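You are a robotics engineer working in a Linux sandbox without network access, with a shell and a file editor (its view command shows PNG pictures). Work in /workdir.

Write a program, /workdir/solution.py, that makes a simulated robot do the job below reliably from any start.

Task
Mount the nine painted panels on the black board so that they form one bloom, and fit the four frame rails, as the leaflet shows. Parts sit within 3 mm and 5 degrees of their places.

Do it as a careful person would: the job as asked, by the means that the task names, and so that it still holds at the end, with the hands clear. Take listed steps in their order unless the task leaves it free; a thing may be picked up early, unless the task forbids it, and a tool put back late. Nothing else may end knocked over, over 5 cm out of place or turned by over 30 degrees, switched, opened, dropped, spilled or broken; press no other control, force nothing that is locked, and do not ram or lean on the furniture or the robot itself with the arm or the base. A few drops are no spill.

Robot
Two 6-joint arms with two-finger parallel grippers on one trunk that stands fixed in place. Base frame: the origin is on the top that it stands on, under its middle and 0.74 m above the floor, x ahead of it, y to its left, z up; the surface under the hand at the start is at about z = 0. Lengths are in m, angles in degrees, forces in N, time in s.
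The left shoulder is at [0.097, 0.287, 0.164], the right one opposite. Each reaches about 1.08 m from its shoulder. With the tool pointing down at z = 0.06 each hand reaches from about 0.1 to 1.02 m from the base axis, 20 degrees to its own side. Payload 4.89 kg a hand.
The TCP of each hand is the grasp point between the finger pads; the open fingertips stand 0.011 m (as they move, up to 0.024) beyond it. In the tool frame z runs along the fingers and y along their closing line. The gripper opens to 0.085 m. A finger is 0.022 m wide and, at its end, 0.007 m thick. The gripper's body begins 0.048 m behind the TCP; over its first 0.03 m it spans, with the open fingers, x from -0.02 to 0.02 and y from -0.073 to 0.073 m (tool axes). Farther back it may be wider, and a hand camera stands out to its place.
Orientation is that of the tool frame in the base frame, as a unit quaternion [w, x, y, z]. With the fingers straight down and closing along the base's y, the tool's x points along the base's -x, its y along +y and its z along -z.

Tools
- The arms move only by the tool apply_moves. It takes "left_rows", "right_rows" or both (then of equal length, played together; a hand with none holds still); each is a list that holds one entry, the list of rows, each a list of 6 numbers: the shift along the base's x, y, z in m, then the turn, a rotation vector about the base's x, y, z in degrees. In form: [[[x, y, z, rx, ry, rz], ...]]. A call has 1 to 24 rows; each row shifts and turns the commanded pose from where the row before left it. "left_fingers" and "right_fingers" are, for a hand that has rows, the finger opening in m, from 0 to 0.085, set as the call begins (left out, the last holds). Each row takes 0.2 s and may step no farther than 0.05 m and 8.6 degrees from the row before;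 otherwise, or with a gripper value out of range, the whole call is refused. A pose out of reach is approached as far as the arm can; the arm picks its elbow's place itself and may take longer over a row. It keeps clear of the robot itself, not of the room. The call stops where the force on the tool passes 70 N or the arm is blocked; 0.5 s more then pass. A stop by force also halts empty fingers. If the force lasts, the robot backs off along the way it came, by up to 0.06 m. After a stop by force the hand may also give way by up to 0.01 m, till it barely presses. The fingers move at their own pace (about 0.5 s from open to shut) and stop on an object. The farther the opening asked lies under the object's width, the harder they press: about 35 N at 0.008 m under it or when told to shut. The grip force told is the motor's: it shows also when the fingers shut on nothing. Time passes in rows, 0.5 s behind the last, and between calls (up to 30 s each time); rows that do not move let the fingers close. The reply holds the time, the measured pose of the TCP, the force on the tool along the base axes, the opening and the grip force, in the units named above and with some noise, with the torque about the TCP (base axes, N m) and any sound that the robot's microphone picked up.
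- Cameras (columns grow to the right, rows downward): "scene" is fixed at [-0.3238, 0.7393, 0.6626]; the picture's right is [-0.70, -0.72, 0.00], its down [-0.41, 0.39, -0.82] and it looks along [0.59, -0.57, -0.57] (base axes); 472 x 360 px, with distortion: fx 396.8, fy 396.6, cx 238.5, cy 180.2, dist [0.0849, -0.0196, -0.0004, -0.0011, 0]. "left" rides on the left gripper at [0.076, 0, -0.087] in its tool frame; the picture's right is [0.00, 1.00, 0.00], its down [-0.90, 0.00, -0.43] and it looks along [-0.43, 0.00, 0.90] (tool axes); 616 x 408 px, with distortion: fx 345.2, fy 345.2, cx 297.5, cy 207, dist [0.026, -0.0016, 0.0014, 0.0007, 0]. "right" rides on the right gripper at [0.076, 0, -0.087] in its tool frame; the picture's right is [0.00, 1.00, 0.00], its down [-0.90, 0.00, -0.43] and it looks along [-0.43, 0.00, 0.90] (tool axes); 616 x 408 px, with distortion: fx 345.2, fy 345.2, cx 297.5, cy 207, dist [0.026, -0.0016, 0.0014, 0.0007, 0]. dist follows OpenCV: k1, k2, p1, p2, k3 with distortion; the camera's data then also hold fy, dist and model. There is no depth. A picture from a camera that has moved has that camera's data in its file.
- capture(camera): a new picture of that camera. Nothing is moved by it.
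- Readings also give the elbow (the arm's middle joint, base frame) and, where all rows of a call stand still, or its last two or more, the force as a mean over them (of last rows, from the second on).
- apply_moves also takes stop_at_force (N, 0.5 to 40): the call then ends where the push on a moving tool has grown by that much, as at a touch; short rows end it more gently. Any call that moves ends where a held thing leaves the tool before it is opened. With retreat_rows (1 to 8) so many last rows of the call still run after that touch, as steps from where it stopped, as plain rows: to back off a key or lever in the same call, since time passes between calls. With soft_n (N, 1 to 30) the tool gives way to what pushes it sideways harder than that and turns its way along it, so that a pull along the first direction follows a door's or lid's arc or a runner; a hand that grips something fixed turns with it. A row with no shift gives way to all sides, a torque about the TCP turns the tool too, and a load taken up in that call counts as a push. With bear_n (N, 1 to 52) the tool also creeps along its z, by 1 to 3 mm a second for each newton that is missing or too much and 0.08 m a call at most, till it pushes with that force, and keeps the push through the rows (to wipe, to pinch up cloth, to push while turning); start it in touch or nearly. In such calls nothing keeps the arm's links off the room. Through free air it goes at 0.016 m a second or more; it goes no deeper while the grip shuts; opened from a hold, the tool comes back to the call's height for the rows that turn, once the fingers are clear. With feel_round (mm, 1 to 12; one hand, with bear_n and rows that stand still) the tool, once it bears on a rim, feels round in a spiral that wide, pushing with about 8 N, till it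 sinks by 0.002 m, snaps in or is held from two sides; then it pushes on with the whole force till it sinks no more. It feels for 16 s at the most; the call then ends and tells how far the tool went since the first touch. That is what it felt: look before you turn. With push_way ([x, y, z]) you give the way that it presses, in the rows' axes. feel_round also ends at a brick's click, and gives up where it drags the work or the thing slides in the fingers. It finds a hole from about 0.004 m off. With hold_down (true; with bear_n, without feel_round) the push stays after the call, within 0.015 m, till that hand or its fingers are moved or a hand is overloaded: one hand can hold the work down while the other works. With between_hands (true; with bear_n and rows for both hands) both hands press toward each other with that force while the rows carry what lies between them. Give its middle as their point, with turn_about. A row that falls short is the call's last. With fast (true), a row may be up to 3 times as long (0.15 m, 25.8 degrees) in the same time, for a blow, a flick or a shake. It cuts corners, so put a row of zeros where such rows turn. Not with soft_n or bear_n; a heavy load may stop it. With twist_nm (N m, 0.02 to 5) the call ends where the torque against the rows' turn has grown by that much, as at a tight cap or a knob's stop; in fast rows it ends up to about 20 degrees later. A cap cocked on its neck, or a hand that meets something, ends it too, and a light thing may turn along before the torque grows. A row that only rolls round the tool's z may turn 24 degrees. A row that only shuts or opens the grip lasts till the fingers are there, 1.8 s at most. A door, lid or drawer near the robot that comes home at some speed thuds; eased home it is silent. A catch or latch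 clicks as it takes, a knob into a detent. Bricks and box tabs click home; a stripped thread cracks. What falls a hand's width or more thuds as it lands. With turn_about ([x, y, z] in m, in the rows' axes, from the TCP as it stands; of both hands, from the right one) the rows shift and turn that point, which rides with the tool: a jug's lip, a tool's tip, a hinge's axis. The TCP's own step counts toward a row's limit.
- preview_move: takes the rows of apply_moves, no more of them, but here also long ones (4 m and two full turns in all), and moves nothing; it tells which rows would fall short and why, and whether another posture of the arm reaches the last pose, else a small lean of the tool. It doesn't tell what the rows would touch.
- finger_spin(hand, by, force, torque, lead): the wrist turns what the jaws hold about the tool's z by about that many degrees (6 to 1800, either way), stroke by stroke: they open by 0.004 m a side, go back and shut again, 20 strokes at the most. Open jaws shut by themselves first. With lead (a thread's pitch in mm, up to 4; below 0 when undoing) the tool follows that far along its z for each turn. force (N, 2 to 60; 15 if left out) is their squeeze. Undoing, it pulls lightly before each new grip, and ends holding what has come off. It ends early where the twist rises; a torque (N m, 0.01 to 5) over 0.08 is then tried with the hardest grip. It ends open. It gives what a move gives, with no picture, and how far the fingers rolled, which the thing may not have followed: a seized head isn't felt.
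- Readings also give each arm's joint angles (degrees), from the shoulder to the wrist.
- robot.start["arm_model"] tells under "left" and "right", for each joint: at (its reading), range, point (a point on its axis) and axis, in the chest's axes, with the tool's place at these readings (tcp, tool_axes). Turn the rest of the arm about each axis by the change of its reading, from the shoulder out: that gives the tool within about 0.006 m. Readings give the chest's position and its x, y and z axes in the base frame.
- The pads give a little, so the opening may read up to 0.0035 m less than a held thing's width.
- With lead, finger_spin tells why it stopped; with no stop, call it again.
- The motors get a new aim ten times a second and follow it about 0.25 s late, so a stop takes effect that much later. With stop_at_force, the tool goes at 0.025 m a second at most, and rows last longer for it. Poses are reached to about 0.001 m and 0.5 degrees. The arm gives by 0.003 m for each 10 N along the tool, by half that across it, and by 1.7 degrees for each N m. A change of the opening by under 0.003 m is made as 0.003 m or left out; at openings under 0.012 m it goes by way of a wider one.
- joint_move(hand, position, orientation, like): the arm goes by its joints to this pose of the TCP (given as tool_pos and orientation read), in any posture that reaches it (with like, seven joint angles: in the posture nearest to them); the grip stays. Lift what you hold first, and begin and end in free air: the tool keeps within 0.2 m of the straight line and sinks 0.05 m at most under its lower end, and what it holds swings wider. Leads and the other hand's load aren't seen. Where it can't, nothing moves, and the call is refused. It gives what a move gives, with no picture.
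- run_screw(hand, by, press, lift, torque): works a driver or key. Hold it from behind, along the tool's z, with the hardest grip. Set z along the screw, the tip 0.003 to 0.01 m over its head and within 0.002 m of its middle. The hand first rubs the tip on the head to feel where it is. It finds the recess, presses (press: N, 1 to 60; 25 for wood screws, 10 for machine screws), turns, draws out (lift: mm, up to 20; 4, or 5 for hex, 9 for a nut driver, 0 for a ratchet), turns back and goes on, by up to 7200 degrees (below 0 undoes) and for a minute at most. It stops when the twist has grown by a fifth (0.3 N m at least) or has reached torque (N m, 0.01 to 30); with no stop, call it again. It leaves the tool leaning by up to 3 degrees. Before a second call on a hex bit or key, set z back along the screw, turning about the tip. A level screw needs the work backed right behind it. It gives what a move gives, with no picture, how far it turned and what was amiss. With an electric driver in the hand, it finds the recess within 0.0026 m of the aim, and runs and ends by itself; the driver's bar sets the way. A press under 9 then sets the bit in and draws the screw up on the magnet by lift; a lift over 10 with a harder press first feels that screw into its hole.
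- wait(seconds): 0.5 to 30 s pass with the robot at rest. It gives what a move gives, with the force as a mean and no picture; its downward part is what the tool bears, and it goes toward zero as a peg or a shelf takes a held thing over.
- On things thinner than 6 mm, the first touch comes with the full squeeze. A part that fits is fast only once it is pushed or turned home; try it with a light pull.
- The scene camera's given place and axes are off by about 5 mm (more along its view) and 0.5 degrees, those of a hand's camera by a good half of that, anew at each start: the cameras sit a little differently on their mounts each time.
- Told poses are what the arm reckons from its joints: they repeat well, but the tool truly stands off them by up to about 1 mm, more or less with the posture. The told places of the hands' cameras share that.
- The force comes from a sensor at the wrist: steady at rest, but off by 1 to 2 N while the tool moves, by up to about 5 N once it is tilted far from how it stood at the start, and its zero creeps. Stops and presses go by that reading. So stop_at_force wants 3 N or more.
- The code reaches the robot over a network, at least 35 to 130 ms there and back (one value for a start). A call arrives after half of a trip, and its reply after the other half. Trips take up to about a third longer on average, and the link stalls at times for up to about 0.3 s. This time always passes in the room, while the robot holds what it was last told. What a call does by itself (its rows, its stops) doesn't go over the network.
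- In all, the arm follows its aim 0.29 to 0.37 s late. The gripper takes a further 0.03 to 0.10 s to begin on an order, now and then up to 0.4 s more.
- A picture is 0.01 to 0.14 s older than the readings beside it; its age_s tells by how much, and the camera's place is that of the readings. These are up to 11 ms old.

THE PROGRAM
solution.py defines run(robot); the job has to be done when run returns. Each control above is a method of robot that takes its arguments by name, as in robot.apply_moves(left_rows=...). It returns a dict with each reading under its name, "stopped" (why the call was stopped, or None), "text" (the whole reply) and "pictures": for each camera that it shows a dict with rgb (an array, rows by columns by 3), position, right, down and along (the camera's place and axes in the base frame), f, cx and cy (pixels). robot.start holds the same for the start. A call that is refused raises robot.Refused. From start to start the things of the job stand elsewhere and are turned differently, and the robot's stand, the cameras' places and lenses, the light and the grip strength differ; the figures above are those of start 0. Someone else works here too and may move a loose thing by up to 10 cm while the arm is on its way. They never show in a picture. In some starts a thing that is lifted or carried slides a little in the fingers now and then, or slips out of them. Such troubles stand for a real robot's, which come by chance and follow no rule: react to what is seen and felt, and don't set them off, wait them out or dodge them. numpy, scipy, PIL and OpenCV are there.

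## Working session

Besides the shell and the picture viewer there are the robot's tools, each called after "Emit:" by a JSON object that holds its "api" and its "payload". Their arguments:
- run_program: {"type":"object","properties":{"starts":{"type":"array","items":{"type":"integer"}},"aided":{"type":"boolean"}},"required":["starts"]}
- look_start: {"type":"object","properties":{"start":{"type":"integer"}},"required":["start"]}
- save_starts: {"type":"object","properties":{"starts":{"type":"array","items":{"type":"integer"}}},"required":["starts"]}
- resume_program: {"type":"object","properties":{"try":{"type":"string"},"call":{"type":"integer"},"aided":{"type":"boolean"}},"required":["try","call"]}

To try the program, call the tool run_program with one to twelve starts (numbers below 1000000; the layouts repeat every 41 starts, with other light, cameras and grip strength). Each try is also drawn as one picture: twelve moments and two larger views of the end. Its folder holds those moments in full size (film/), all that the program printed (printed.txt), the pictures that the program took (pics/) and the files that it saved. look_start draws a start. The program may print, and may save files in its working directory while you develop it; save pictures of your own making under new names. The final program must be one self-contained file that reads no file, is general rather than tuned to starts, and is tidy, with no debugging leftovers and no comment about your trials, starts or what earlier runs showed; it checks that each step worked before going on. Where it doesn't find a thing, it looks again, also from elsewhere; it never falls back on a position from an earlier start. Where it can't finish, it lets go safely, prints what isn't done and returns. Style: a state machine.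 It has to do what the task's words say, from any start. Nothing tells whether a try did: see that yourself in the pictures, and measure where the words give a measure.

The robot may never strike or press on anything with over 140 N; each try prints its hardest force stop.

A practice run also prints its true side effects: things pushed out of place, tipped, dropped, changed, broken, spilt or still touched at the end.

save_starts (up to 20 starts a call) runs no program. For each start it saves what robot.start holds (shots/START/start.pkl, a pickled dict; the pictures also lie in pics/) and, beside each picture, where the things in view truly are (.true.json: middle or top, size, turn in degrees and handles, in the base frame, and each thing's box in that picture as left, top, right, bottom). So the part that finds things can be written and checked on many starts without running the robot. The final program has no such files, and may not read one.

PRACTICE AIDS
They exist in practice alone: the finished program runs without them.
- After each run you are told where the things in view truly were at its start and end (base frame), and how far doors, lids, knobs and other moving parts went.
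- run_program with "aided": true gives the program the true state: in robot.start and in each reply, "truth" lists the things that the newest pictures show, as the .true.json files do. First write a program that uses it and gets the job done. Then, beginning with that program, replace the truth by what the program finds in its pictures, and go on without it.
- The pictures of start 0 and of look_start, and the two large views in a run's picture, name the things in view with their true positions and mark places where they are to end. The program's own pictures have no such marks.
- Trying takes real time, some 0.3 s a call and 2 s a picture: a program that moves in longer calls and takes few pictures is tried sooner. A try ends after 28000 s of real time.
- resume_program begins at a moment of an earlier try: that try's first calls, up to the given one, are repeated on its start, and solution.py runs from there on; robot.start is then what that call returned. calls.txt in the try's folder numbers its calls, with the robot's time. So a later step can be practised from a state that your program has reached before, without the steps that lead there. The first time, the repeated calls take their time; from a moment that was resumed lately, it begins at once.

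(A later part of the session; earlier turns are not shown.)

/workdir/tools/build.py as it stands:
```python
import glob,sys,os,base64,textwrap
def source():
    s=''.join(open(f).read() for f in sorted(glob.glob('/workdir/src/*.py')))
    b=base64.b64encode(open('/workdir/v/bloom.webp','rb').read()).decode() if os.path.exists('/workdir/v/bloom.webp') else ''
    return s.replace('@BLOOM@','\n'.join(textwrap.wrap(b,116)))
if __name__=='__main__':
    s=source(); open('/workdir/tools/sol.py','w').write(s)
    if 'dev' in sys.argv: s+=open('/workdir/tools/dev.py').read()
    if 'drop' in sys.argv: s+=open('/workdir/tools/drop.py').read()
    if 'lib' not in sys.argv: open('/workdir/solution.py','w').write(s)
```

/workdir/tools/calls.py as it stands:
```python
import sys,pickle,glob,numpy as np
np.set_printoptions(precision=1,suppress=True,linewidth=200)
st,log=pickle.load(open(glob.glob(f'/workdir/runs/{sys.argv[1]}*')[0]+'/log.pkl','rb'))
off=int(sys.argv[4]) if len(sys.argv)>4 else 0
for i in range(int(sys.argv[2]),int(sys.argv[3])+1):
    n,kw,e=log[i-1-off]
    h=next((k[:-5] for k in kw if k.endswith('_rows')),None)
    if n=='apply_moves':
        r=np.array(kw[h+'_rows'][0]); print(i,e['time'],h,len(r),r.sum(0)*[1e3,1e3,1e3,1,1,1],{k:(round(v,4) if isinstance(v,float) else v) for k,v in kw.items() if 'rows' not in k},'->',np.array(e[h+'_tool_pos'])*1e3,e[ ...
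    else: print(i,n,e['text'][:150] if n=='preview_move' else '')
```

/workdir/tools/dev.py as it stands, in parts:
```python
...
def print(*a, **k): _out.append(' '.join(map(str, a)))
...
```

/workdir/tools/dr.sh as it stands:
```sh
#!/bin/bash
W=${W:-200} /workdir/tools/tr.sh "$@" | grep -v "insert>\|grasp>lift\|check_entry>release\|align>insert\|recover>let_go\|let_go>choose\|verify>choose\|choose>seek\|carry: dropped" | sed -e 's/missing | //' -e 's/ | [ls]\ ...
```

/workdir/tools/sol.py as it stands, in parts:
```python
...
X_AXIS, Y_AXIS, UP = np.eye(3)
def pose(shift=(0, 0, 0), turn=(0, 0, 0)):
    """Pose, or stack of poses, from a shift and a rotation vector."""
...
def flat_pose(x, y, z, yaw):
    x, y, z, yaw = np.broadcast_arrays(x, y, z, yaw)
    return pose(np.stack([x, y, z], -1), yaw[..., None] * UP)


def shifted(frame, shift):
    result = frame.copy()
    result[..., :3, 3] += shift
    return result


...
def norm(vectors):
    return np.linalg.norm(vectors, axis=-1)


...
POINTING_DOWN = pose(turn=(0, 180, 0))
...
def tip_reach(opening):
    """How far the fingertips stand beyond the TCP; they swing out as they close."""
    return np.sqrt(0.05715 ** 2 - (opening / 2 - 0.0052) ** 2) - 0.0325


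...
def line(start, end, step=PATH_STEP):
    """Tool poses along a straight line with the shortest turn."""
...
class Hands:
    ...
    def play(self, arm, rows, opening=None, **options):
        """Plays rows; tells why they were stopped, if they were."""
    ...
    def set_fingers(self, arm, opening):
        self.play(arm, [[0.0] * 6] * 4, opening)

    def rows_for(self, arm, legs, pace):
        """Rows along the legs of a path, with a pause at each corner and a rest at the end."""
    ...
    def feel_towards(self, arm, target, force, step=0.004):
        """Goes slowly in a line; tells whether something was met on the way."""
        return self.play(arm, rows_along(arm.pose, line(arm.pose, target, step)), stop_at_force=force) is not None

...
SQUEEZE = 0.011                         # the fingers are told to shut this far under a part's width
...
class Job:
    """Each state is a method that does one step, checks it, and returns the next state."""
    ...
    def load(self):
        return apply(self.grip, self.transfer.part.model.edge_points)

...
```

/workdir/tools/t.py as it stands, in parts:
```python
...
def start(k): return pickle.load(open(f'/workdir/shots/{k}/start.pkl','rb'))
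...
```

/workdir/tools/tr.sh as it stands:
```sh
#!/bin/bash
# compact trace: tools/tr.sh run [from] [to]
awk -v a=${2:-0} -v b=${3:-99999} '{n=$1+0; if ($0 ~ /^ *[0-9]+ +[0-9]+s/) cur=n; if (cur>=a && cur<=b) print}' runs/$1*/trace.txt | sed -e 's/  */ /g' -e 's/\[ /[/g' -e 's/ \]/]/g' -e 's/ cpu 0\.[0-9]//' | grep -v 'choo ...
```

```bash
cd /workdir && W=170 tools/dr.sh 026_start445 60 | grep -i "rail\|STOP\|get through\|no clear" | head -48; echo; W=170 tools/dr.sh 026_start449 60 | grep -i "rail\|STOP" | head -48
```

```text
 STOP 507 stopped in row 7 (left hand): the arm was blocked (hand on something outside); the commanded pose is now the measured one
approach: the left arm did not get through: stopped in row 7 (left hand): the arm was blocked (hand on something outside); the commanded pose is now the measured one
 535 1033s plan>approach right short rail at [0.396 -0.192 0.011] w 0.018 tilt 0 cost 1.4055 SEAT
 DROPPED short rail 
 551 1065s cpu10.0 seek>choose short rail TIPPED1 [0.37 -0.205 0.009] yaw 12 err [0.8 0.8 -0.] 0.2 tilt 0.0/90
 555 1065s cpu 3.0 plan>approach left short rail TIPPED1 at [0.37 -0.205 0.009] w 0.022 tilt 0 cost 2.3 RELAY [0.29 -0.2 0.014]
 577 1126s cpu 9.9 seek>choose short rail TIPPED1 [0.29 -0.204 0.009] yaw -0 err [0.3 0.9 0.] -0.1 tilt 0.0/90
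 581 1126s cpu 2.6 plan>approach left short rail TIPPED1 at [0.29 -0.204 0.009] w 0.022 tilt 0 cost 2.3 RELAY [0.26 -0.2 0.014]
 599 1183s cpu 9.6 seek>choose short rail TIPPED1 [0.26 -0.207 0.009] yaw 0 err [0.4 -0.1 0.] 0.2 tilt 0.0/90
 607 1183s cpu 2.8 plan>approach left short rail TIPPED1 at [0.26 -0.207 0.009] w 0.022 tilt 0 cost 2.3 RELAY [0.29 -0.2 0.014]
 625 1238s cpu 9.8 seek>choose short rail TIPPED1 [0.29 -0.203 0.009] yaw 1 err [-0.2 0.8 -0.] 0.0 tilt 0.0/90
 632 1238s cpu 2.6 plan>approach right short rail TIPPED1 at [0.29 -0.203 0.009] w 0.022 tilt 0 cost 2.3 RELAY [0.23 -0.2 0.014]
 654 1297s cpu 8.1 seek>choose short rail TIPPED0 [0.23 -0.206 0.009] yaw 180 err [0.2 -0.3 -0.] -0.3 tilt 0.0/90
 658 1297s cpu 2.4 plan>approach left short rail TIPPED0 at [0.23 -0.206 0.009] w 0.022 tilt 0 cost 2.3 RELAY [0.14 -0.05 0.014]
carry: no clear way for the left arm
 675 1352s cpu 7.2 seek>choose short rail TIPPED1 [0.231 -0.205 0.009] yaw -1 err [1. 0.7 -0.] 0.4 tilt 0.0/90
 679 1352s cpu 2.1 plan>approach left short rail TIPPED1 at [0.231 -0.205 0.009] w 0.022 tilt 10 cost 2.9 RELAY [0.29 -0.2 0.014]
 696 1402s cpu 8.0 seek>choose short rail TIPPED0 [0.29 -0.202 0.009] yaw -178 err [0.4 -0. -0.] 0.0 tilt 0.0/90
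 703 1402s cpu 2.4 plan>approach right short rail TIPPED0 at [0.29 -0.202 0.009] w 0.022 tilt 0 cost 3.0 RELAY [0.14 -0.11 0.014]
 724 1461s cpu 9.3 seek>choose short rail TIPPED0 [0.133 -0.112 0.009] yaw 90 err [-0.6 -0.6 0.] -0.1 tilt 0.0/90
 728 1461s cpu 2.4 plan>approach left short rail TIPPED0 at [0.133 -0.112 0.009] w 0.022 tilt 0 cost 2.3 RELAY [0.14 -0.08 0.014]
 749 1518s cpu10.6 seek>choose short rail TIPPED0 [0.134 -0.08 0.009] yaw 90 err [-0.4 -0.5 0.] -0.1 tilt 0.0/90
 753 1518s cpu 2.9 plan>approach left short rail TIPPED0 at [0.134 -0.08 0.009] w 0.022 tilt 0 cost 2.3 RELAY [0.14 -0.05 0.014]
 771 1567s cpu 9.2 seek>choose short rail TIPPED0 [0.133 -0.05 0.009] yaw 90 err [-0.9 -0.4 0.] -0.0 tilt 0.0/90
 775 1567s cpu 2.8 plan>approach right short rail TIPPED0 at [0.133 -0.05 0.009] w 0.022 tilt 0 cost 2.3 RELAY [0.14 -0.05 0.014]
 796 1625s cpu10.1 seek>choose short rail TIPPED0 [0.135 -0.05 0.009] yaw 90 err [0.1 0. -0.] -0.0 tilt 0.0/90
 800 1625s cpu 2.6 plan>approach right short rail TIPPED0 at [0.135 -0.05 0.009] w 0.022 tilt 10 cost 2.9 RELAY [0.14 -0.05 0.014]
 817 1672s cpu 5.8 seek>choose short rail [0.155 -0.049 0.011] yaw 91 err [-0.5 0.1 0.] -0.5 tilt 0.0/0
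 821 1672s plan>approach right short rail at [0.155 -0.049 0.011] w 0.018 tilt 0 cost 1.4055 SEAT
 848 1718s plan>approach right short rail at [0.332 -0.296 0.011] w 0.018 tilt 0 cost 1.4055 SEAT
 DROPPED short rail 
 861 1745s cpu14.5 seek>choose short rail TIPPED0 [0.347 -0.286 0.009] yaw 7 err [0.1 1.1 0.] -0.3 tilt 0.0/90
 865 1745s cpu 3.5 plan>approach right short rail TIPPED0 at [0.347 -0.286 0.009] w 0.022 tilt 10 cost 4.0 RELAY [0.14 -0.14 0.014]
 883 1800s cpu14.9 seek>choose short rail TIPPED0 [0.135 -0.14 0.009] yaw 91 err [-0. 0.2 0.] 0.1 tilt 0.0/90
 887 1800s cpu 3.4 plan>approach left short rail TIPPED0 at [0.135 -0.14 0.009] w 0.022 tilt 0 cost 2.3 RELAY [0.14 -0.08 0.014]
 910 1867s cpu14.4 seek>choose short rail TIPPED0 [0.132 -0.081 0.009] yaw 91 err [-0.6 -0.7 0.] -0.5 tilt 0.0/90
 914 1867s cpu 2.9 plan>approach right short rail TIPPED0 at [0.132 -0.081 0.009] w 0.022 tilt 0 cost 2.3 RELAY [0.14 -0.05 0.014]
 936 1932s cpu 8.8 seek>choose short rail [0.153 -0.049 0.011] yaw 90 err [-0.6 0.6 -0.] -0.1 tilt 0.0/0
 940 1932s plan>approach left short rail at [0.153 -0.049 0.011] w 0.018 tilt 0 cost 1.4055 SEAT
 972 1994s plan>approach right long rail at [0.316 -0.253 0.011] w 0.018 tilt 0 cost 1.4055 SEAT
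 DROPPED long rail 
 985 2021s cpu 4.6 seek>choose long rail [0.322 -0.263 0.011] yaw 24 err [0.3 -0.4 -0.] -0.1 tilt 0.0/0
 989 2021s plan>approach right long rail at [0.322 -0.263 0.011] w 0.018 tilt 0 cost 1.4055 SEAT
1022 2096s plan>approach right long rail at [0.36 -0.338 0.011] w 0.018 tilt 0 cost 1.4055 SEAT
 DROPPED long rail 
1036 2122s cpu10.5 seek>choose long rail TIPPED1 [0.392 -0.365 0.009] yaw 9 err [0.7 0.1 0.] 0.3 tilt 0.0/90
1040 2122s cpu 3.1 plan>approach left long rail TIPPED1 at [0.392 -0.365 0.009] w 0.022 tilt 0 cost 2.2 RELAY [0.35 -0.26 0.014]
1061 2185s cpu10.4 seek>choose long rail TIPPED0 [0.35 -0.259 0.009] yaw -178 err [-0.8 0.6 0.] -0.2 tilt 0.0/90

 435 709s plan>approach right short rail at [0.262 -0.176 0.011] w 0.018 tilt 0 cost 1.4055 SEAT
 DROPPED short rail 
 448 739s cpu 6.3 seek>choose short rail TIPPED2 [0.224 -0.197 0.011] yaw 5 err [-0.5 0.1 -0.] 0.3 tilt 0.0/0
 454 739s cpu 3.2 plan>approach left short rail TIPPED2 at [0.224 -0.197 0.011] w 0.018 tilt 0 cost 1.4 RELAY [0.14 0.13 0.014]
 463 764s plan>approach right short rail at [0.224 -0.197 0.011] w 0.018 tilt 0 cost 3.0 SEAT
 497 838s plan>approach right short rail at [0.352 -0.293 0.011] w 0.018 tilt 0 cost 1.4055 SEAT
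 DROPPED short rail 
 510 863s cpu14.0 seek>choose short rail TIPPED1 [0.383 -0.317 0.009] yaw 7 err [0.2 -0.2 0.] 0.3 tilt 0.0/90
 514 863s cpu 2.8 plan>approach left short rail TIPPED1 at [0.383 -0.317 0.009] w 0.022 tilt 0 cost 2.3 RELAY [0.35 -0.29 0.014]
 537 931s cpu14.7 seek>choose short rail TIPPED0 [0.35 -0.296 0.009] yaw -180 err [0.5 0.5 -0.] 0.2 tilt 0.0/90
 543 931s cpu 3.1 plan>approach left short rail TIPPED0 at [0.35 -0.296 0.009] w 0.022 tilt 0 cost 2.3 RELAY [0.32 0.16 0.014]
 550 955s cpu 2.6 plan>approach left short rail TIPPED1 at [0.35 -0.296 0.009] w 0.022 tilt 0 cost 3.0 RELAY [0.32 0.19 0.014]
 568 996s cpu10.4 seek>choose short rail TIPPED0 [0.323 0.194 0.009] yaw 149 err [-0.9 -0.5 0.] 0.4 tilt 0.0/90
 572 996s cpu 2.3 plan>approach left short rail TIPPED0 at [0.323 0.194 0.009] w 0.022 tilt 0 cost 2.3 RELAY [0.29 0.16 0.014]
 591 1049s cpu14.1 seek>choose short rail TIPPED0 [0.29 0.167 0.009] yaw -0 err [-0.6 0.6 0.] -0.0 tilt 0.0/90
 595 1049s cpu 2.4 plan>approach left short rail TIPPED0 at [0.29 0.167 0.009] w 0.022 tilt 0 cost 2.3 RELAY [0.29 0.16 0.014]
 613 1103s cpu14.2 seek>choose short rail TIPPED1 [0.29 0.162 0.009] yaw -178 err [0.2 -0.5 -0.] -0.3 tilt 0.0/90
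 617 1103s cpu 2.1 plan>approach right short rail TIPPED1 at [0.29 0.162 0.009] w 0.022 tilt 0 cost 2.3 RELAY [0.29 0.19 0.014]
 637 1163s cpu14.0 seek>choose short rail TIPPED1 [0.292 0.192 0.009] yaw 149 err [0.2 -0. -0.] -0.3 tilt 0.0/90
 641 1163s cpu 2.1 plan>approach left short rail TIPPED1 at [0.292 0.192 0.009] w 0.022 tilt 0 cost 2.3 RELAY [0.29 0.19 0.014]
 663 1226s cpu10.4 seek>choose short rail TIPPED1 [0.294 0.195 0.009] yaw 150 err [-0.5 -0.1 -0.] 0.2 tilt 0.0/90
 667 1226s cpu 2.2 plan>approach right short rail TIPPED1 at [0.294 0.195 0.009] w 0.022 tilt 0 cost 2.3 RELAY [0.29 0.19 0.014]
 687 1281s cpu 8.1 seek>choose short rail [0.284 0.179 0.011] yaw 150 err [0.4 0.1 0.] -0.2 tilt 0.0/0
 691 1281s plan>approach left short rail at [0.284 0.179 0.011] w 0.018 tilt 0 cost 2.6 SEAT
 725 1364s plan>approach right long rail at [0.296 -0.238 0.011] w 0.018 tilt 0 cost 1.4055 SEAT
 DROPPED long rail 
 741 1395s cpu 2.9 seek>choose long rail TIPPED0 [0.322 -0.298 0.004] yaw 22 err [-18.8 -5.5 -4.6] -0.3 tilt 1.3/90
 745 1395s cpu 2.5 plan>approach left long rail TIPPED0 at [0.322 -0.298 0.004] w 0.022 tilt 0 cost 2.2 RELAY [0.32 -0.26 0.014]
 767 1466s cpu13.4 seek>choose long rail TIPPED0 [0.32 -0.262 0.009] yaw 148 err [-0.3 -0.1 0.] 0.0 tilt 0.0/90
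 778 1466s cpu 2.5 plan>approach right long rail TIPPED0 at [0.32 -0.262 0.009] w 0.022 tilt 0 cost 2.2 RELAY [0.35 -0.23 0.014]
 797 1517s cpu12.0 seek>choose long rail TIPPED0 [0.35 -0.228 0.009] yaw 28 err [0.3 0.8 -0.] 0.2 tilt 0.0/90
 801 1517s cpu 3.0 plan>approach right long rail TIPPED0 at [0.35 -0.228 0.009] w 0.022 tilt 0 cost 2.2 RELAY [0.29 -0.23 0.014]
 820 1574s cpu10.4 seek>choose long rail TIPPED0 [0.29 -0.232 0.009] yaw 152 err [1.3 -0.5 0.] 0.0 tilt 0.0/90
 824 1574s cpu 3.0 plan>approach right long rail TIPPED0 at [0.29 -0.232 0.009] w 0.022 tilt 0 cost 2.2 RELAY [0.35 -0.23 0.014]
 845 1630s cpu10.7 seek>choose long rail TIPPED0 [0.35 -0.228 0.009] yaw 28 err [-0. -0.3 -0.] -0.1 tilt 0.0/90
 849 1630s cpu 3.0 plan>approach left long rail TIPPED0 at [0.35 -0.228 0.009] w 0.022 tilt 0 cost 2.2 RELAY [0.32 -0.26 0.014]
 874 1748s cpu31.8 seek>choose long rail TIPPED1 [0.319 -0.261 0.009] yaw 148 err [0.4 -0.3 0.] -0.0 tilt 0.0/90
 895 1748s cpu 3.2 plan>approach right long rail TIPPED1 at [0.319 -0.261 0.009] w 0.022 tilt 0 cost 2.2 RELAY [0.29 -0.23 0.014]
 901 1768s cpu 3.1 plan>approach right long rail TIPPED0 at [0.319 -0.261 0.009] w 0.022 tilt 0 cost 3.2 RELAY [0.29 -0.2 0.014]
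 919 1809s cpu11.7 seek>choose long rail TIPPED0 [0.29 -0.194 0.009] yaw -1 err [0.3 -0.1 -0.] 0.3 tilt 0.0/90
 923 1809s cpu 3.1 plan>approach right long rail TIPPED0 at [0.29 -0.194 0.009] w 0.022 tilt 0 cost 2.2 RELAY [0.29 -0.23 0.014]
 941 1862s cpu10.9 seek>choose long rail TIPPED0 [0.287 -0.234 0.009] yaw 150 err [0.4 -0.3 0.] 0.3 tilt 0.0/90
 945 1862s cpu 3.0 plan>approach right long rail TIPPED0 at [0.287 -0.234 0.009] w 0.022 tilt 0 cost 2.2 RELAY [0.29 -0.23 0.014]
 962 1907s cpu10.9 seek>choose long rail TIPPED0 [0.29 -0.23 0.009] yaw 150 err [0.4 -0.2 0.] 0.4 tilt 0.0/90
 966 1907s cpu 3.1 plan>approach right long rail TIPPED0 at [0.29 -0.23 0.009] w 0.022 tilt 0 cost 2.9 RELAY [0.35 -0.23 0.014]
 985 1964s cpu12.0 seek>choose long rail TIPPED1 [0.349 -0.225 0.009] yaw 29 err [0.2 -0.5 0.] 0.5 tilt 0.0/90
 989 1964s cpu 2.9 plan>approach left long rail TIPPED1 at [0.349 -0.225 0.009] w 0.022 tilt 0 cost 2.9 RELAY [0.35 -0.2 0.014]
 999 1997s cpu 3.0 plan>approach right long rail TIPPED0 at [0.349 -0.225 0.009] w 0.022 tilt 0 cost 2.9 RELAY [0.29 -0.23 0.014]
```

```bash
cd /workdir && python3 tools/calls.py 026_start445 564 577 | cut -c1-210; python3 tools/calls.py 026_start445 808 817 | cut -c1-210; python3 - <<'EOF'
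import pickle,glob
st,log=pickle.load(open(glob.glob('/workdir/runs/026_start445*')[0]+'/log.pkl','rb'))
for i in list(range(560,582))+list(range(805,821)):
    n,k,e=log[i]
    t=[(x['centre'],x['yaw'],x['tilt']) for x in (e.get('truth') or []) if x['name']=='short frame rail' and x['centre'][1]>-0.26]
    if t and n=='capture': print(i+1,n,t)
EOF
```

```text
564 wait 
565 capture 
566 1100.3 left 5 [ -0.5  -1.3 -48.5  -0.    0.1   0.3] {'left_fingers': 0.044} -> [ 411.9 -197.    58.4] [-0.002, 0.994, 0.108, -0.003] F [-0.2, -0.2, 0.1] T [0.02, -0.04, 0.01] w 0.0441 0.1  []
567 1102.1 left 5 [  0.5   0.3 -25.8  -0.2  -0.4  -0.2] {'stop_at_force': 7} -> [ 412.4 -196.    32.5] [0.001, 0.994, 0.108, 0.001] F [0.2, 0.0, -0.1] T [0.03, 0.04, 0.02] w 0.0441 0.0  []
568 1104.0 left 4 [0. 0. 0. 0. 0. 0.] {'left_fingers': 0.011} -> [ 412.4 -196.    32.8] [0.001, 0.995, 0.104, 0.001] F [-0.8, -0.8, 0.2] T [0.11, -0.09, 0.01] w 0.022 30.1  []
569 1105.8 left 5 [ 0.   0.  64.4  0.   0.   0. ] {} -> [ 412.7 -196.2   97.2] [0.001, 0.995, 0.104, 0.001] F [0.1, -0.2, -1.1] T [0.07, -0.01, -0.02] w 0.022 30.0  []
570 preview_move every row is in reach
571 1108.6 left 9 [-78.5  10.7   0.  -35.   -4.1 -11.3] {} -> [ 333.9 -186.    97.2] [0.303, 0.953, -0.001, 0.003] F [-0.9, 0.1, 0.8] T [0.2, -0.13, 0.11] w 0.022 30.4  []
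572 1113.7 left 22 [  0.3   0.5 -65.7   0.1   0.1  -0.1] {'stop_at_force': 10} -> [ 334.1 -185.8   33.3] [0.302, 0.953, 0.0, 0.002] F [-1.7, 0.6, 5.7] T [0.17, 0.06, 0.05] w 0.022 30.1  []
573 1115.7 left 4 [0. 0. 0. 0. 0. 0.] {'left_fingers': 0.0265} -> [ 334.1 -185.7   33.3] [0.302, 0.953, 0.0, 0.002] F [-1.4, 0.2, 1.7] T [0.18, -0.18, 0.15] w 0.0273 0.0  []
574 1117.1 left 3 [ 0. 18.  3.  0.  0.  0.] {} -> [ 334.1 -168.2   34. ] [0.302, 0.953, 0.0, 0.002] F [-1.3, -0.1, 1.2] T [0.18, -0.16, 0.15] w 0.0267 0.1  []
575 1118.5 left 3 [0.  0.5 2.3 0.  0.  0. ] {} -> [ 334.6 -167.3   36. ] [0.302, 0.953, 0.0, 0.002] F [-1.5, -0.1, 1.2] T [0.17, -0.17, 0.16] w 0.0273 0.0  []
576 1120.0 left 4 [ 0.  0. 30.  0.  0.  0.] {} -> [ 333.6 -166.8   66.3] [0.302, 0.953, -0.001, 0.002] F [-1.5, 0.2, 1.2] T [0.15, -0.18, 0.15] w 0.0267 0.1  []
577 1121.7 left 4 [ 0.  0. 45.  0.  0.  0.] {'left_fingers': 0.085} -> [ 333.7 -166.9  111.4] [0.302, 0.953, 0.0, 0.001] F [-1.4, -0.2, 0.9] T [0.15, -0.16, 0.13] w 0.0853 0.0  []
808 1649.0 right 5 [ -0.2   4.1 -25.8   0.   -0.1   0. ] {'stop_at_force': 7} -> [135.7 -86.1  34.2] [0.061, -0.704, 0.705, 0.061] F [-1.0, -0.1, 0.5] T [0.01, -0.17, 0.02] w 0.0435 0.1  []
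809 1650.8 right 4 [0. 0. 0. 0. 0. 0.] {'right_fingers': 0.011} -> [135.6 -86.1  34.1] [0.061, -0.704, 0.705, 0.061] F [-1.1, 0.1, 0.5] T [0.01, -0.17, 0.01] w 0.022 31.1  []
810 1652.5 right 5 [ 0.   0.  64.3  0.   0.   0. ] {} -> [135.4 -86.6  98.6] [0.061, -0.704, 0.705, 0.061] F [-1.1, 0.0, -0.5] T [-0.03, -0.19, 0.0] w 0.022 31.3  []
811 preview_move every row is in reach
812 1655.3 right 9 [19.5  0.5  0.   0.3 35.   0.2] {} -> [154.3 -85.7  98.9] [-0.152, -0.653, 0.692, 0.269] F [-1.2, 0.0, 0.7] T [-0.13, -0.37, 0.03] w 0.022 30.9  []
813 1660.9 right 23 [  0.6  -0.4 -66.4   0.    0.2   0.2] {'stop_at_force': 10} -> [154.5 -85.7  34.2] [-0.154, -0.652, 0.691, 0.271] F [-1.5, 0.2, 2.4] T [-0.08, -0.39, 0.01] w 0.022 31.4 stopped in row 23 (ri
814 1662.7 right 4 [0. 0. 0. 0. 0. 0.] {'right_fingers': 0.0265} -> [154.5 -85.6  34.2] [-0.155, -0.655, 0.688, 0.27] F [-1.3, 0.5, 1.8] T [-0.14, -0.38, 0.06] w 0.0273 0.2  []
815 1664.1 right 3 [18.  0.  3.  0.  0.  0.] {} -> [172.7 -86.   37.4] [-0.155, -0.656, 0.688, 0.27] F [-1.4, 0.1, 1.3] T [-0.12, -0.39, 0.02] w 0.0267 0.2  []
816 1665.4 right 3 [ 0.  0. 30.  0.  0.  0.] {} -> [172.4 -86.1  67.5] [-0.155, -0.655, 0.688, 0.27] F [-1.0, 0.0, 1.0] T [-0.09, -0.32, 0.02] w 0.0267 0.1  []
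817 1667.0 right 4 [ 0.  0. 45.  0.  0.  0.] {'right_fingers': 0.085} -> [172.5 -85.7 111.7] [-0.155, -0.655, 0.688, 0.271] F [-1.2, 0.0, 1.0] T [-0.08, -0.33, 0.01] w 0.0853 0.1  []
565 capture [([0.369, -0.206, 0.009], -168.0, 90)]
581 capture [([0.29, -0.205, 0.009], -180.0, 90)]
806 capture [([0.135, -0.05, 0.009], 90.0, 90)]
821 capture [([0.155, -0.049, 0.011], 91.0, 0)]
```

```bash
cd /workdir && python3 - <<'EOF'
import pickle,glob
st,log=pickle.load(open(glob.glob('/workdir/runs/026_start445*')[0]+'/log.pkl','rb'))
for i in list(range(566,578))+list(range(809,818)):
    n,k,e=log[i]
    t=[(x['centre'],x['yaw'],x['tilt']) for x in (e.get('truth') or []) if x['name']=='short frame rail' and x['centre'][1]>-0.26]
    print(i+1,n,t, list(e.get('pictures',{})))
EOF
```

```text
567 apply_moves [([0.369, -0.206, 0.009], -168.0, 90)] []
568 apply_moves [([0.369, -0.205, 0.009], -168.0, 90)] []
569 apply_moves [([0.369, -0.205, 0.073], -168.0, 90)] []
570 preview_move [([0.369, -0.206, 0.073], -168.0, 90)] []
571 apply_moves [([0.29, -0.2, 0.078], -180.0, 55)] []
572 apply_moves [([0.29, -0.2, 0.014], -180.0, 55)] []
573 apply_moves [([0.29, -0.205, 0.009], -180.0, 90)] []
574 apply_moves [([0.29, -0.205, 0.009], -180.0, 90)] []
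575 apply_moves [([0.29, -0.205, 0.009], -180.0, 90)] []
576 apply_moves [([0.29, -0.205, 0.009], -180.0, 90)] []
577 apply_moves [([0.29, -0.205, 0.009], -180.0, 90)] []
578 preview_move [([0.29, -0.205, 0.009], -180.0, 90)] []
810 apply_moves [([0.135, -0.05, 0.073], 90.0, 90)] []
811 preview_move [([0.135, -0.05, 0.073], 90.0, 90)] []
812 apply_moves [([0.14, -0.049, 0.078], 90.0, 55)] []
813 apply_moves [([0.14, -0.049, 0.014], 90.0, 55)] []
814 apply_moves [([0.138, -0.049, 0.012], 91.0, 71)] []
815 apply_moves [([0.155, -0.049, 0.011], 91.0, 0)] []
816 apply_moves [([0.155, -0.049, 0.011], 91.0, 0)] []
817 apply_moves [([0.155, -0.049, 0.011], 91.0, 0)] []
818 preview_move [([0.155, -0.049, 0.011], 91.0, 0)] []
```

```bash
cd /workdir && cat > tools/exp_roll.py <<'EOF'

def run(robot):
    robot.start['pictures'] = {c: robot.capture(camera=c)['pictures'][c] for c in ('left', 'right')}
    J = Job(robot); H = J.hands; arm = H.arms[0]
    last = {}
    read = H.read
    def rd(r):
        read(r)
        if r.get('truth'): last['t'] = r['truth']
    H.read = rd
    def rail():
        ts = [t for t in last['t'] if t['name'] == 'short frame rail']
        return min(ts, key=lambda t: norm(np.array(t['centre']) - arm.pose[:3, 3]))
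    def mv(p, o=None): H.play(arm, H.rows_for(arm, [line(arm.pose, p)], 3), o)
    robot.capture(camera='left'); H.read(robot.wait(seconds=0.5))
    for theta, overlap, gap, drag in TESTS:
      for rep in range(2):
        for stage in range(2):
            t = rail(); flat = t['centre'][2] < 0.010
            if stage == 1 and flat: break
            hw, hh = (0.011, 0.009) if flat else (0.009, 0.011)
            yaw = (t['yaw'] + 90) % 180 - 90
            f = flat_pose(*t['centre'][:2], hh, yaw)
            g = shifted(POINTING_DOWN, [0.044 * rep, 0, hh - overlap + tip_reach(2 * hw)])
            mv(shifted(f @ g, 0.04 * UP), 0.044); mv(f @ g)
            H.set_fingers(arm, 2 * hw - SQUEEZE)
            mv(shifted(arm.pose, 0.03 * UP))
            way = 1
            pivot = np.array([0, -way * hw, -hh])
            goal = flat_pose(0.29, -0.19, hh, 0) @ pose(pivot, way * theta * X_AXIS) @ pose(-pivot)
            aim = goal @ g
            mv(shifted(aim, 0.03 * UP)); mv(shifted(aim, 0.006 * UP))
            H.feel_towards(arm, shifted(aim, -0.0015 * UP), 10, 0.003)
            a = (rail()['tilt'], round(1000 * (arm.pose[2, 3] - aim[2, 3]), 1), arm.force[2])
            H.set_fingers(arm, 2 * hw + gap)
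            b = (rail()['tilt'], arm.opening, arm.force[2])
            mv(shifted(arm.pose, [0, -way * drag[0], drag[1]]))
            c = rail()['tilt'], rail()['centre'][1:]
            mv(shifted(arm.pose, 0.04 * UP))
            ok = (rail()['centre'][2] < 0.010) != flat
            print(theta, overlap, gap, drag, 'flat' if flat else 'high', a, b, c, 'OK' if ok else 'FAIL')
            if not flat: break
TESTS = [(35, 0.0095, 0.001, (0.018, 0.005)), (35, 0.0095, 0.003, (0.018, 0.004)), (42, 0.008, 0.001, (0.018, 0.005)),
         (42, 0.008, 0.003, (0.018, 0.004)), (48, 0.006, 0.001, (0.016, 0.003)), (48, 0.006, 0.003, (0.016, 0.003)), (52, 0.005, 0.003, (0.016, 0.002))]
EOF
python3 tools/build.py lib; cat tools/sol.py tools/exp_roll.py > solution.py
```

```text
(no output)
```

Emit:
{"api": "resume_program", "payload": {"try": "026_start445", "call": 565, "aided": true}}

```text
start 445: the program ran to its end; ended at 1481 s after 188 calls; force stops 0; side effects: none; picture: runs/027_start445/film.png
truly, at the start (base frame, m): painted panel middle [0.108, 0.003, 0.009], turned 164.0 degrees; painted panel middle [0.298, 0.453, 0.009], turned 40.0 degrees; painted panel middle [0.599, 0.197, 0.009], turned -35.0 degrees; painted panel middle [0.324, 0.171, 0.009], turned 94.0 degrees; painted panel middle [0.419, 0.292, 0.009], turned -20.0 degrees; painted panel middle [0.389, 0.209, 0.009], turned -94.0 degrees; painted panel middle [0.336, 0.34, 0.009], turned 161.0 degrees; painted panel middle [0.489, 0.216, 0.009], turned -103.0 degrees; short frame rail middle [0.396, -0.192, 0.011], turned -170.0 degrees; long frame rail middle [0.316, -0.253, 0.011], turned 2.0 degrees; short frame rail middle [0.332, -0.296, 0.011], turned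 0.0 degrees; long frame rail middle [0.359, -0.338, 0.011], turned 2.0 degrees; framing leaflet middle [0.66, -0.151, 0.133], turned -96.0 degrees; back board middle [0.332, -0.02, 0.016], turned -90.0 degrees
truly, at the end (base frame, m): painted panel middle [0.387, 0.045, 0.018], turned -90.0 degrees; painted panel middle [0.387, -0.015, 0.018], turned -90.0 degrees; painted panel middle [0.387, -0.081, 0.018], turned -90.0 degrees; painted panel middle [0.327, 0.045, 0.018], turned -90.0 degrees; painted panel middle [0.327, -0.015, 0.018], turned -90.0 degrees; painted panel middle [0.326, -0.08, 0.018], turned -90.0 degrees; painted panel middle [0.271, 0.045, 0.018], turned -90.0 degrees; painted panel middle [0.271, -0.016, 0.018], turned -90.0 degrees; painted panel middle [0.271, -0.081, 0.018], turned -90.0 degrees; short frame rail middle [0.369, -0.206, 0.009], turned -168.0 degrees; long frame rail middle [0.316, -0.253, 0.011], turned 2.0 degrees; short frame rail middle [0.332, -0.296, 0.011], turned 0.0 degrees; long frame rail middle [0.359, -0.338, 0.011], turned 2.0 degrees; poured clock face middle [0.337, -0.48, 0.034], turned -70.0 degrees; drying puck middle [0.337, -0.48, 0.015], turned -90.0 degrees; back board middle [0.332, -0.02, 0.016], turned -90.0 degrees
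35 0.0095 0.001 (0.018, 0.005) flat (0, np.float64(56.1), np.float64(-1.3)) (0, 0.0232, np.float64(-1.3)) (0, [-0.296, 0.011]) OK
35 0.0095 0.001 (0.018, 0.005) high (0, np.float64(117.2), np.float64(-0.9)) (0, 0.0191, np.float64(-1.0)) (0, [-0.296, 0.011]) FAIL
35 0.0095 0.001 (0.018, 0.005) high (0, np.float64(131.3), np.float64(-1.2)) (0, 0.0188, np.float64(-1.2)) (0, [-0.296, 0.011]) FAIL
35 0.0095 0.003 (0.018, 0.004) high (0, np.float64(136.5), np.float64(-0.7)) (0, 0.0209, np.float64(-1.3)) (0, [-0.296, 0.011]) FAIL
35 0.0095 0.003 (0.018, 0.004) high (0, np.float64(168.2), np.float64(-1.3)) (0, 0.0212, np.float64(-0.9)) (0, [-0.296, 0.011]) FAIL
42 0.008 0.001 (0.018, 0.005) high (0, np.float64(168.0), np.float64(-1.3)) (0, 0.0188, np.float64(-1.4)) (0, [-0.296, 0.011]) FAIL
42 0.008 0.001 (0.018, 0.005) high (0, np.float64(166.9), np.float64(-1.3)) (0, 0.0188, np.float64(-1.0)) (0, [-0.296, 0.011]) FAIL
42 0.008 0.003 (0.018, 0.004) high (0, np.float64(166.4), np.float64(-1.6)) (0, 0.0215, np.float64(-1.3)) (0, [-0.296, 0.011]) FAIL
42 0.008 0.003 (0.018, 0.004) high (0, np.float64(166.4), np.float64(-1.3)) (0, 0.0209, np.float64(-1.4)) (0, [-0.296, 0.011]) FAIL
48 0.006 0.001 (0.016, 0.003) high (0, np.float64(167.2), np.float64(-1.4)) (0, 0.0191, np.float64(-1.5)) (0, [-0.296, 0.011]) FAIL
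48 0.006 0.001 (0.016, 0.003) high (0, np.float64(167.3), np.float64(-1.1)) (0, 0.0191, np.float64(-1.2)) (0, [-0.296, 0.011]) FAIL
48 0.006 0.003 (0.016, 0.003) high (0, np.float64(167.3), np.float64(-1.3)) (0, 0.0212, np.float64(-1.2)) (0, [-0.296, 0.011]) FAIL
48 0.006 0.003 (0.016, 0.003) high (0, np.float64(167.3), np.float64(-1.1)) (0, 0.0203, np.float64(-1.4)) (0, [-0.296, 0.011]) FAIL
52 0.005 0.003 (0.016, 0.002) high (0, np.float64(168.4), np.float64(-1.2)) (0, 0.0212, np.float64(-1.4)) (0, [-0.296, 0.011]) FAIL
52 0.005 0.003 (0.016, 0.002) high (0, np.float64(168.3), np.float64(-1.1)) (0, 0.0212, np.float64(-1.1)) (0, [-0.296, 0.011]) FAIL
```

```bash
cd /workdir && sed -i 's/return min(ts, key=.*/return max(ts, key=lambda t: t["centre"][1])/; s/g = shifted(POINTING_DOWN,/g = shifted(pose(turn=180 * UP) @ POINTING_DOWN,/; s/way = 1$/way = -1/; s/flat_pose(0.29, -0.19, hh, 0)/flat_pose(0.33, -0.21, hh, 0)/; s/round(1000 \* (arm.pose\[2, 3\] - aim\[2, 3\]), 1), arm.force\[2\])/round(float(1000 * (arm.pose[2, 3] - aim[2, 3])), 1), float(arm.force[2]))/; s/arm.opening, arm.force\[2\])/arm.opening, float(arm.force[2]))/' tools/exp_roll.py && cat tools/sol.py tools/exp_roll.py > solution.py
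```

```text
(no output)
```

Emit:
{"api": "resume_program", "payload": {"try": "026_start445", "call": 565, "aided": true}}

```text
start 445: the program ran to its end; ended at 1380 s after 164 calls; force stops 0; side effects: none; picture: runs/028_start445/film.png
truly, at the start (base frame, m): painted panel middle [0.108, 0.003, 0.009], turned 164.0 degrees; painted panel middle [0.298, 0.453, 0.009], turned 40.0 degrees; painted panel middle [0.599, 0.197, 0.009], turned -35.0 degrees; painted panel middle [0.324, 0.171, 0.009], turned 94.0 degrees; painted panel middle [0.419, 0.292, 0.009], turned -20.0 degrees; painted panel middle [0.389, 0.209, 0.009], turned -94.0 degrees; painted panel middle [0.336, 0.34, 0.009], turned 161.0 degrees; painted panel middle [0.489, 0.216, 0.009], turned -103.0 degrees; short frame rail middle [0.396, -0.192, 0.011], turned -170.0 degrees; long frame rail middle [0.316, -0.253, 0.011], turned 2.0 degrees; short frame rail middle [0.332, -0.296, 0.011], turned 0.0 degrees; long frame rail middle [0.359, -0.338, 0.011], turned 2.0 degrees; framing leaflet middle [0.66, -0.151, 0.133], turned -96.0 degrees; back board middle [0.332, -0.02, 0.016], turned -90.0 degrees
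truly, at the end (base frame, m): painted panel middle [0.387, 0.046, 0.018], turned -90.0 degrees; painted panel middle [0.387, -0.014, 0.018], turned -90.0 degrees; painted panel middle [0.388, -0.079, 0.018], turned -90.0 degrees; painted panel middle [0.327, 0.045, 0.018], turned -90.0 degrees; painted panel middle [0.327, -0.015, 0.018], turned -90.0 degrees; painted panel middle [0.328, -0.079, 0.018], turned -90.0 degrees; painted panel middle [0.271, 0.045, 0.018], turned -90.0 degrees; painted panel middle [0.271, -0.015, 0.018], turned -90.0 degrees; painted panel middle [0.271, -0.08, 0.018], turned -90.0 degrees; short frame rail middle [0.329, -0.205, 0.009], turned -179.0 degrees; long frame rail middle [0.316, -0.255, 0.011], turned 1.0 degrees; short frame rail middle [0.332, -0.296, 0.011], turned 0.0 degrees; long frame rail middle [0.359, -0.338, 0.011], turned 2.0 degrees; back board middle [0.332, -0.019, 0.016], turned -90.0 degrees; framing leaflet middle [0.66, -0.151, 0.133], turned -96.0 degrees; poured clock face middle [0.337, -0.48, 0.034], turned -70.0 degrees
35 0.0095 0.001 (0.018, 0.005) flat (54, -0.1, 5.2) (90, 0.0229, 1.5) (90, [-0.208, 0.009]) FAIL
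35 0.0095 0.001 (0.018, 0.005) flat (55, -0.1, 4.1) (90, 0.0232, 1.9) (90, [-0.209, 0.009]) FAIL
35 0.0095 0.003 (0.018, 0.004) flat (55, -0.4, 4.7) (90, 0.0252, 1.3) (90, [-0.208, 0.009]) FAIL
35 0.0095 0.003 (0.018, 0.004) flat (55, 0.7, 7.6) (61, 0.0252, 1.4) (0, [-0.189, 0.011]) OK
35 0.0095 0.003 (0.018, 0.004) high (35, -0.3, 6.6) (31, 0.0212, 1.9) (90, [-0.189, 0.009]) OK
42 0.008 0.001 (0.018, 0.005) flat (132, -0.1, 6.4) (90, 0.0229, 2.0) (90, [-0.21, 0.009]) FAIL
42 0.008 0.001 (0.018, 0.005) flat (132, -0.1, 6.4) (90, 0.0229, 1.8) (90, [-0.21, 0.009]) FAIL
42 0.008 0.003 (0.018, 0.004) flat (133, -0.2, 5.6) (90, 0.0252, 2.2) (90, [-0.21, 0.009]) FAIL
42 0.008 0.003 (0.018, 0.004) flat (132, -0.3, 4.4) (131, 0.0252, 1.9) (180, [-0.189, 0.011]) OK
42 0.008 0.003 (0.018, 0.004) high (138, 0.2, 5.7) (127, 0.0212, 1.5) (90, [-0.193, 0.009]) OK
48 0.006 0.001 (0.016, 0.003) flat (42, 2.0, 4.6) (90, 0.0223, 4.2) (90, [-0.208, 0.009]) FAIL
48 0.006 0.001 (0.016, 0.003) flat (43, 1.1, 9.4) (90, 0.0235, 4.5) (90, [-0.208, 0.009]) FAIL
48 0.006 0.003 (0.016, 0.003) flat (43, 1.0, 5.2) (90, 0.0249, 5.0) (90, [-0.209, 0.009]) FAIL
48 0.006 0.003 (0.016, 0.003) flat (42, 1.1, 2.5) (90, 0.0249, 4.1) (90, [-0.208, 0.009]) FAIL
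52 0.005 0.003 (0.016, 0.002) flat (38, 8.0, 3.4) (90, 0.0249, 8.4) (90, [-0.203, 0.009]) FAIL
52 0.005 0.003 (0.016, 0.002) flat (39, 7.7, 1.6) (90, 0.0249, 7.1) (90, [-0.205, 0.009]) FAIL
```

```bash
cd /workdir && python3 - <<'EOF'
s=open('tools/exp_roll.py').read()
s=s.replace("for theta, overlap, gap, drag in TESTS:\n      for rep in range(2):","for theta, overlap, gaps, drag, push in TESTS:\n      res = []\n      for rep in (0, 0.5, 1, -1):")
s=s.replace("H.set_fingers(arm, 2 * hw + gap)","for gap in gaps: H.set_fingers(arm, 2 * hw + gap)")
s=s.replace("shifted(aim, -0.0015 * UP), 10, 0.003)","shifted(aim, -push * UP), 10, 0.003)")
s=s.replace("""            print(theta, overlap, gap, drag, 'flat' if flat else 'high', a, b, c, 'OK' if ok else 'FAIL')
            if not flat: break
""","""            if flat: res.append(f"{a[1]}/{a[2]:.0f}N {abs(b[0]-90)}/{b[2]:.0f}N {'OK' if ok else 'FAIL'}")
            if not flat: break
      print(theta, overlap, gaps, push, ' | '.join(res))
""")
s=s[:s.index('TESTS = ')]+"""D = (0.018, 0.004)
TESTS = [(35, 0.0095, (-0.002, 0.001), D, 0.0015), (35, 0.0095, (0.003,), D, 0.005), (35, 0.0095, (-0.002, 0.001), D, 0.005), (28, 0.012, (0.001,), D, 0.005),
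         (28, 0.012, (0.003,), D, 0.005), (22, 0.0135, (0.003,), D, 0.005), (42, 0.008, (-0.002, 0.001), D, 0.005), (35, 0.011, (0.002,), D, 0.005)]
"""
open('tools/exp_roll.py','w').write(s)
EOF
cat tools/sol.py tools/exp_roll.py > solution.py
```

```text
(no output)
```

Emit:
{"api": "resume_program", "payload": {"try": "026_start445", "call": 565, "aided": true}}

```text
start 445: the program ran to its end; ended at 1684 s after 346 calls; force stops 0; side effects: none; picture: runs/029_start445/film.png
truly, at the start (base frame, m): painted panel middle [0.108, 0.003, 0.009], turned 164.0 degrees; painted panel middle [0.298, 0.453, 0.009], turned 40.0 degrees; painted panel middle [0.599, 0.197, 0.009], turned -35.0 degrees; painted panel middle [0.324, 0.171, 0.009], turned 94.0 degrees; painted panel middle [0.419, 0.292, 0.009], turned -20.0 degrees; painted panel middle [0.389, 0.209, 0.009], turned -94.0 degrees; painted panel middle [0.336, 0.34, 0.009], turned 161.0 degrees; painted panel middle [0.489, 0.216, 0.009], turned -103.0 degrees; short frame rail middle [0.396, -0.192, 0.011], turned -170.0 degrees; long frame rail middle [0.316, -0.253, 0.011], turned 2.0 degrees; short frame rail middle [0.332, -0.296, 0.011], turned 0.0 degrees; long frame rail middle [0.359, -0.338, 0.011], turned 2.0 degrees; framing leaflet middle [0.66, -0.151, 0.133], turned -96.0 degrees; back board middle [0.332, -0.02, 0.016], turned -90.0 degrees
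truly, at the end (base frame, m): painted panel middle [0.387, 0.045, 0.018], turned -90.0 degrees; painted panel middle [0.387, -0.015, 0.018], turned -90.0 degrees; painted panel middle [0.387, -0.081, 0.018], turned -90.0 degrees; painted panel middle [0.327, 0.045, 0.018], turned -90.0 degrees; painted panel middle [0.327, -0.015, 0.018], turned -90.0 degrees; painted panel middle [0.326, -0.08, 0.018], turned -90.0 degrees; painted panel middle [0.271, 0.045, 0.018], turned -90.0 degrees; painted panel middle [0.271, -0.016, 0.018], turned -90.0 degrees; painted panel middle [0.271, -0.081, 0.018], turned -90.0 degrees; short frame rail middle [0.331, -0.19, 0.009], turned 180.0 degrees; long frame rail middle [0.316, -0.255, 0.011], turned 1.0 degrees; short frame rail middle [0.332, -0.296, 0.011], turned 0.0 degrees; long frame rail middle [0.359, -0.338, 0.011], turned 2.0 degrees; back board middle [0.332, -0.02, 0.016], turned -90.0 degrees; poured clock face middle [0.337, -0.48, 0.034], turned -70.0 degrees; drying puck middle [0.337, -0.48, 0.015], turned -90.0 degrees
35 0.0095 (-0.002, 0.001) 0.0015 -0.1/5N 0/2N FAIL | 0.4/6N 0/2N FAIL | -0.0/4N 0/1N FAIL | 0.1/4N 12/2N FAIL
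35 0.0095 (0.003,) 0.005 -0.0/2N 0/2N FAIL | -0.2/10N 0/2N FAIL | 3.4/2N 0/2N FAIL | -0.5/10N 0/2N FAIL
35 0.0095 (-0.002, 0.001) 0.005 -0.2/10N 0/1N FAIL | -0.1/10N 0/2N FAIL | -0.4/10N 0/2N FAIL | 0.3/2N 0/2N FAIL
28 0.012 (0.001,) 0.005 0.0/2N 1/2N FAIL | -0.1/10N 1/2N FAIL | 0.6/2N 0/4N FAIL | -0.1/2N 0/4N FAIL
28 0.012 (0.003,) 0.005 0.1/2N 1/1N FAIL | -0.4/8N 1/2N FAIL | -0.3/11N 0/2N FAIL | -0.3/3N 1/2N FAIL
22 0.0135 (0.003,) 0.005 -0.1/2N 0/1N FAIL | -0.1/10N 0/2N FAIL | 0.1/2N 0/2N FAIL | -0.1/2N 0/2N FAIL
42 0.008 (-0.002, 0.001) 0.005 -0.3/3N 0/2N FAIL | -0.1/3N 0/2N FAIL | 0.3/3N 0/2N FAIL | -0.5/3N 0/2N FAIL
35 0.011 (0.002,) 0.005 -0.1/9N 9/3N FAIL | -0.2/11N 10/3N FAIL | -0.2/9N 32/2N FAIL | 0.0/2N 32/2N OK
```

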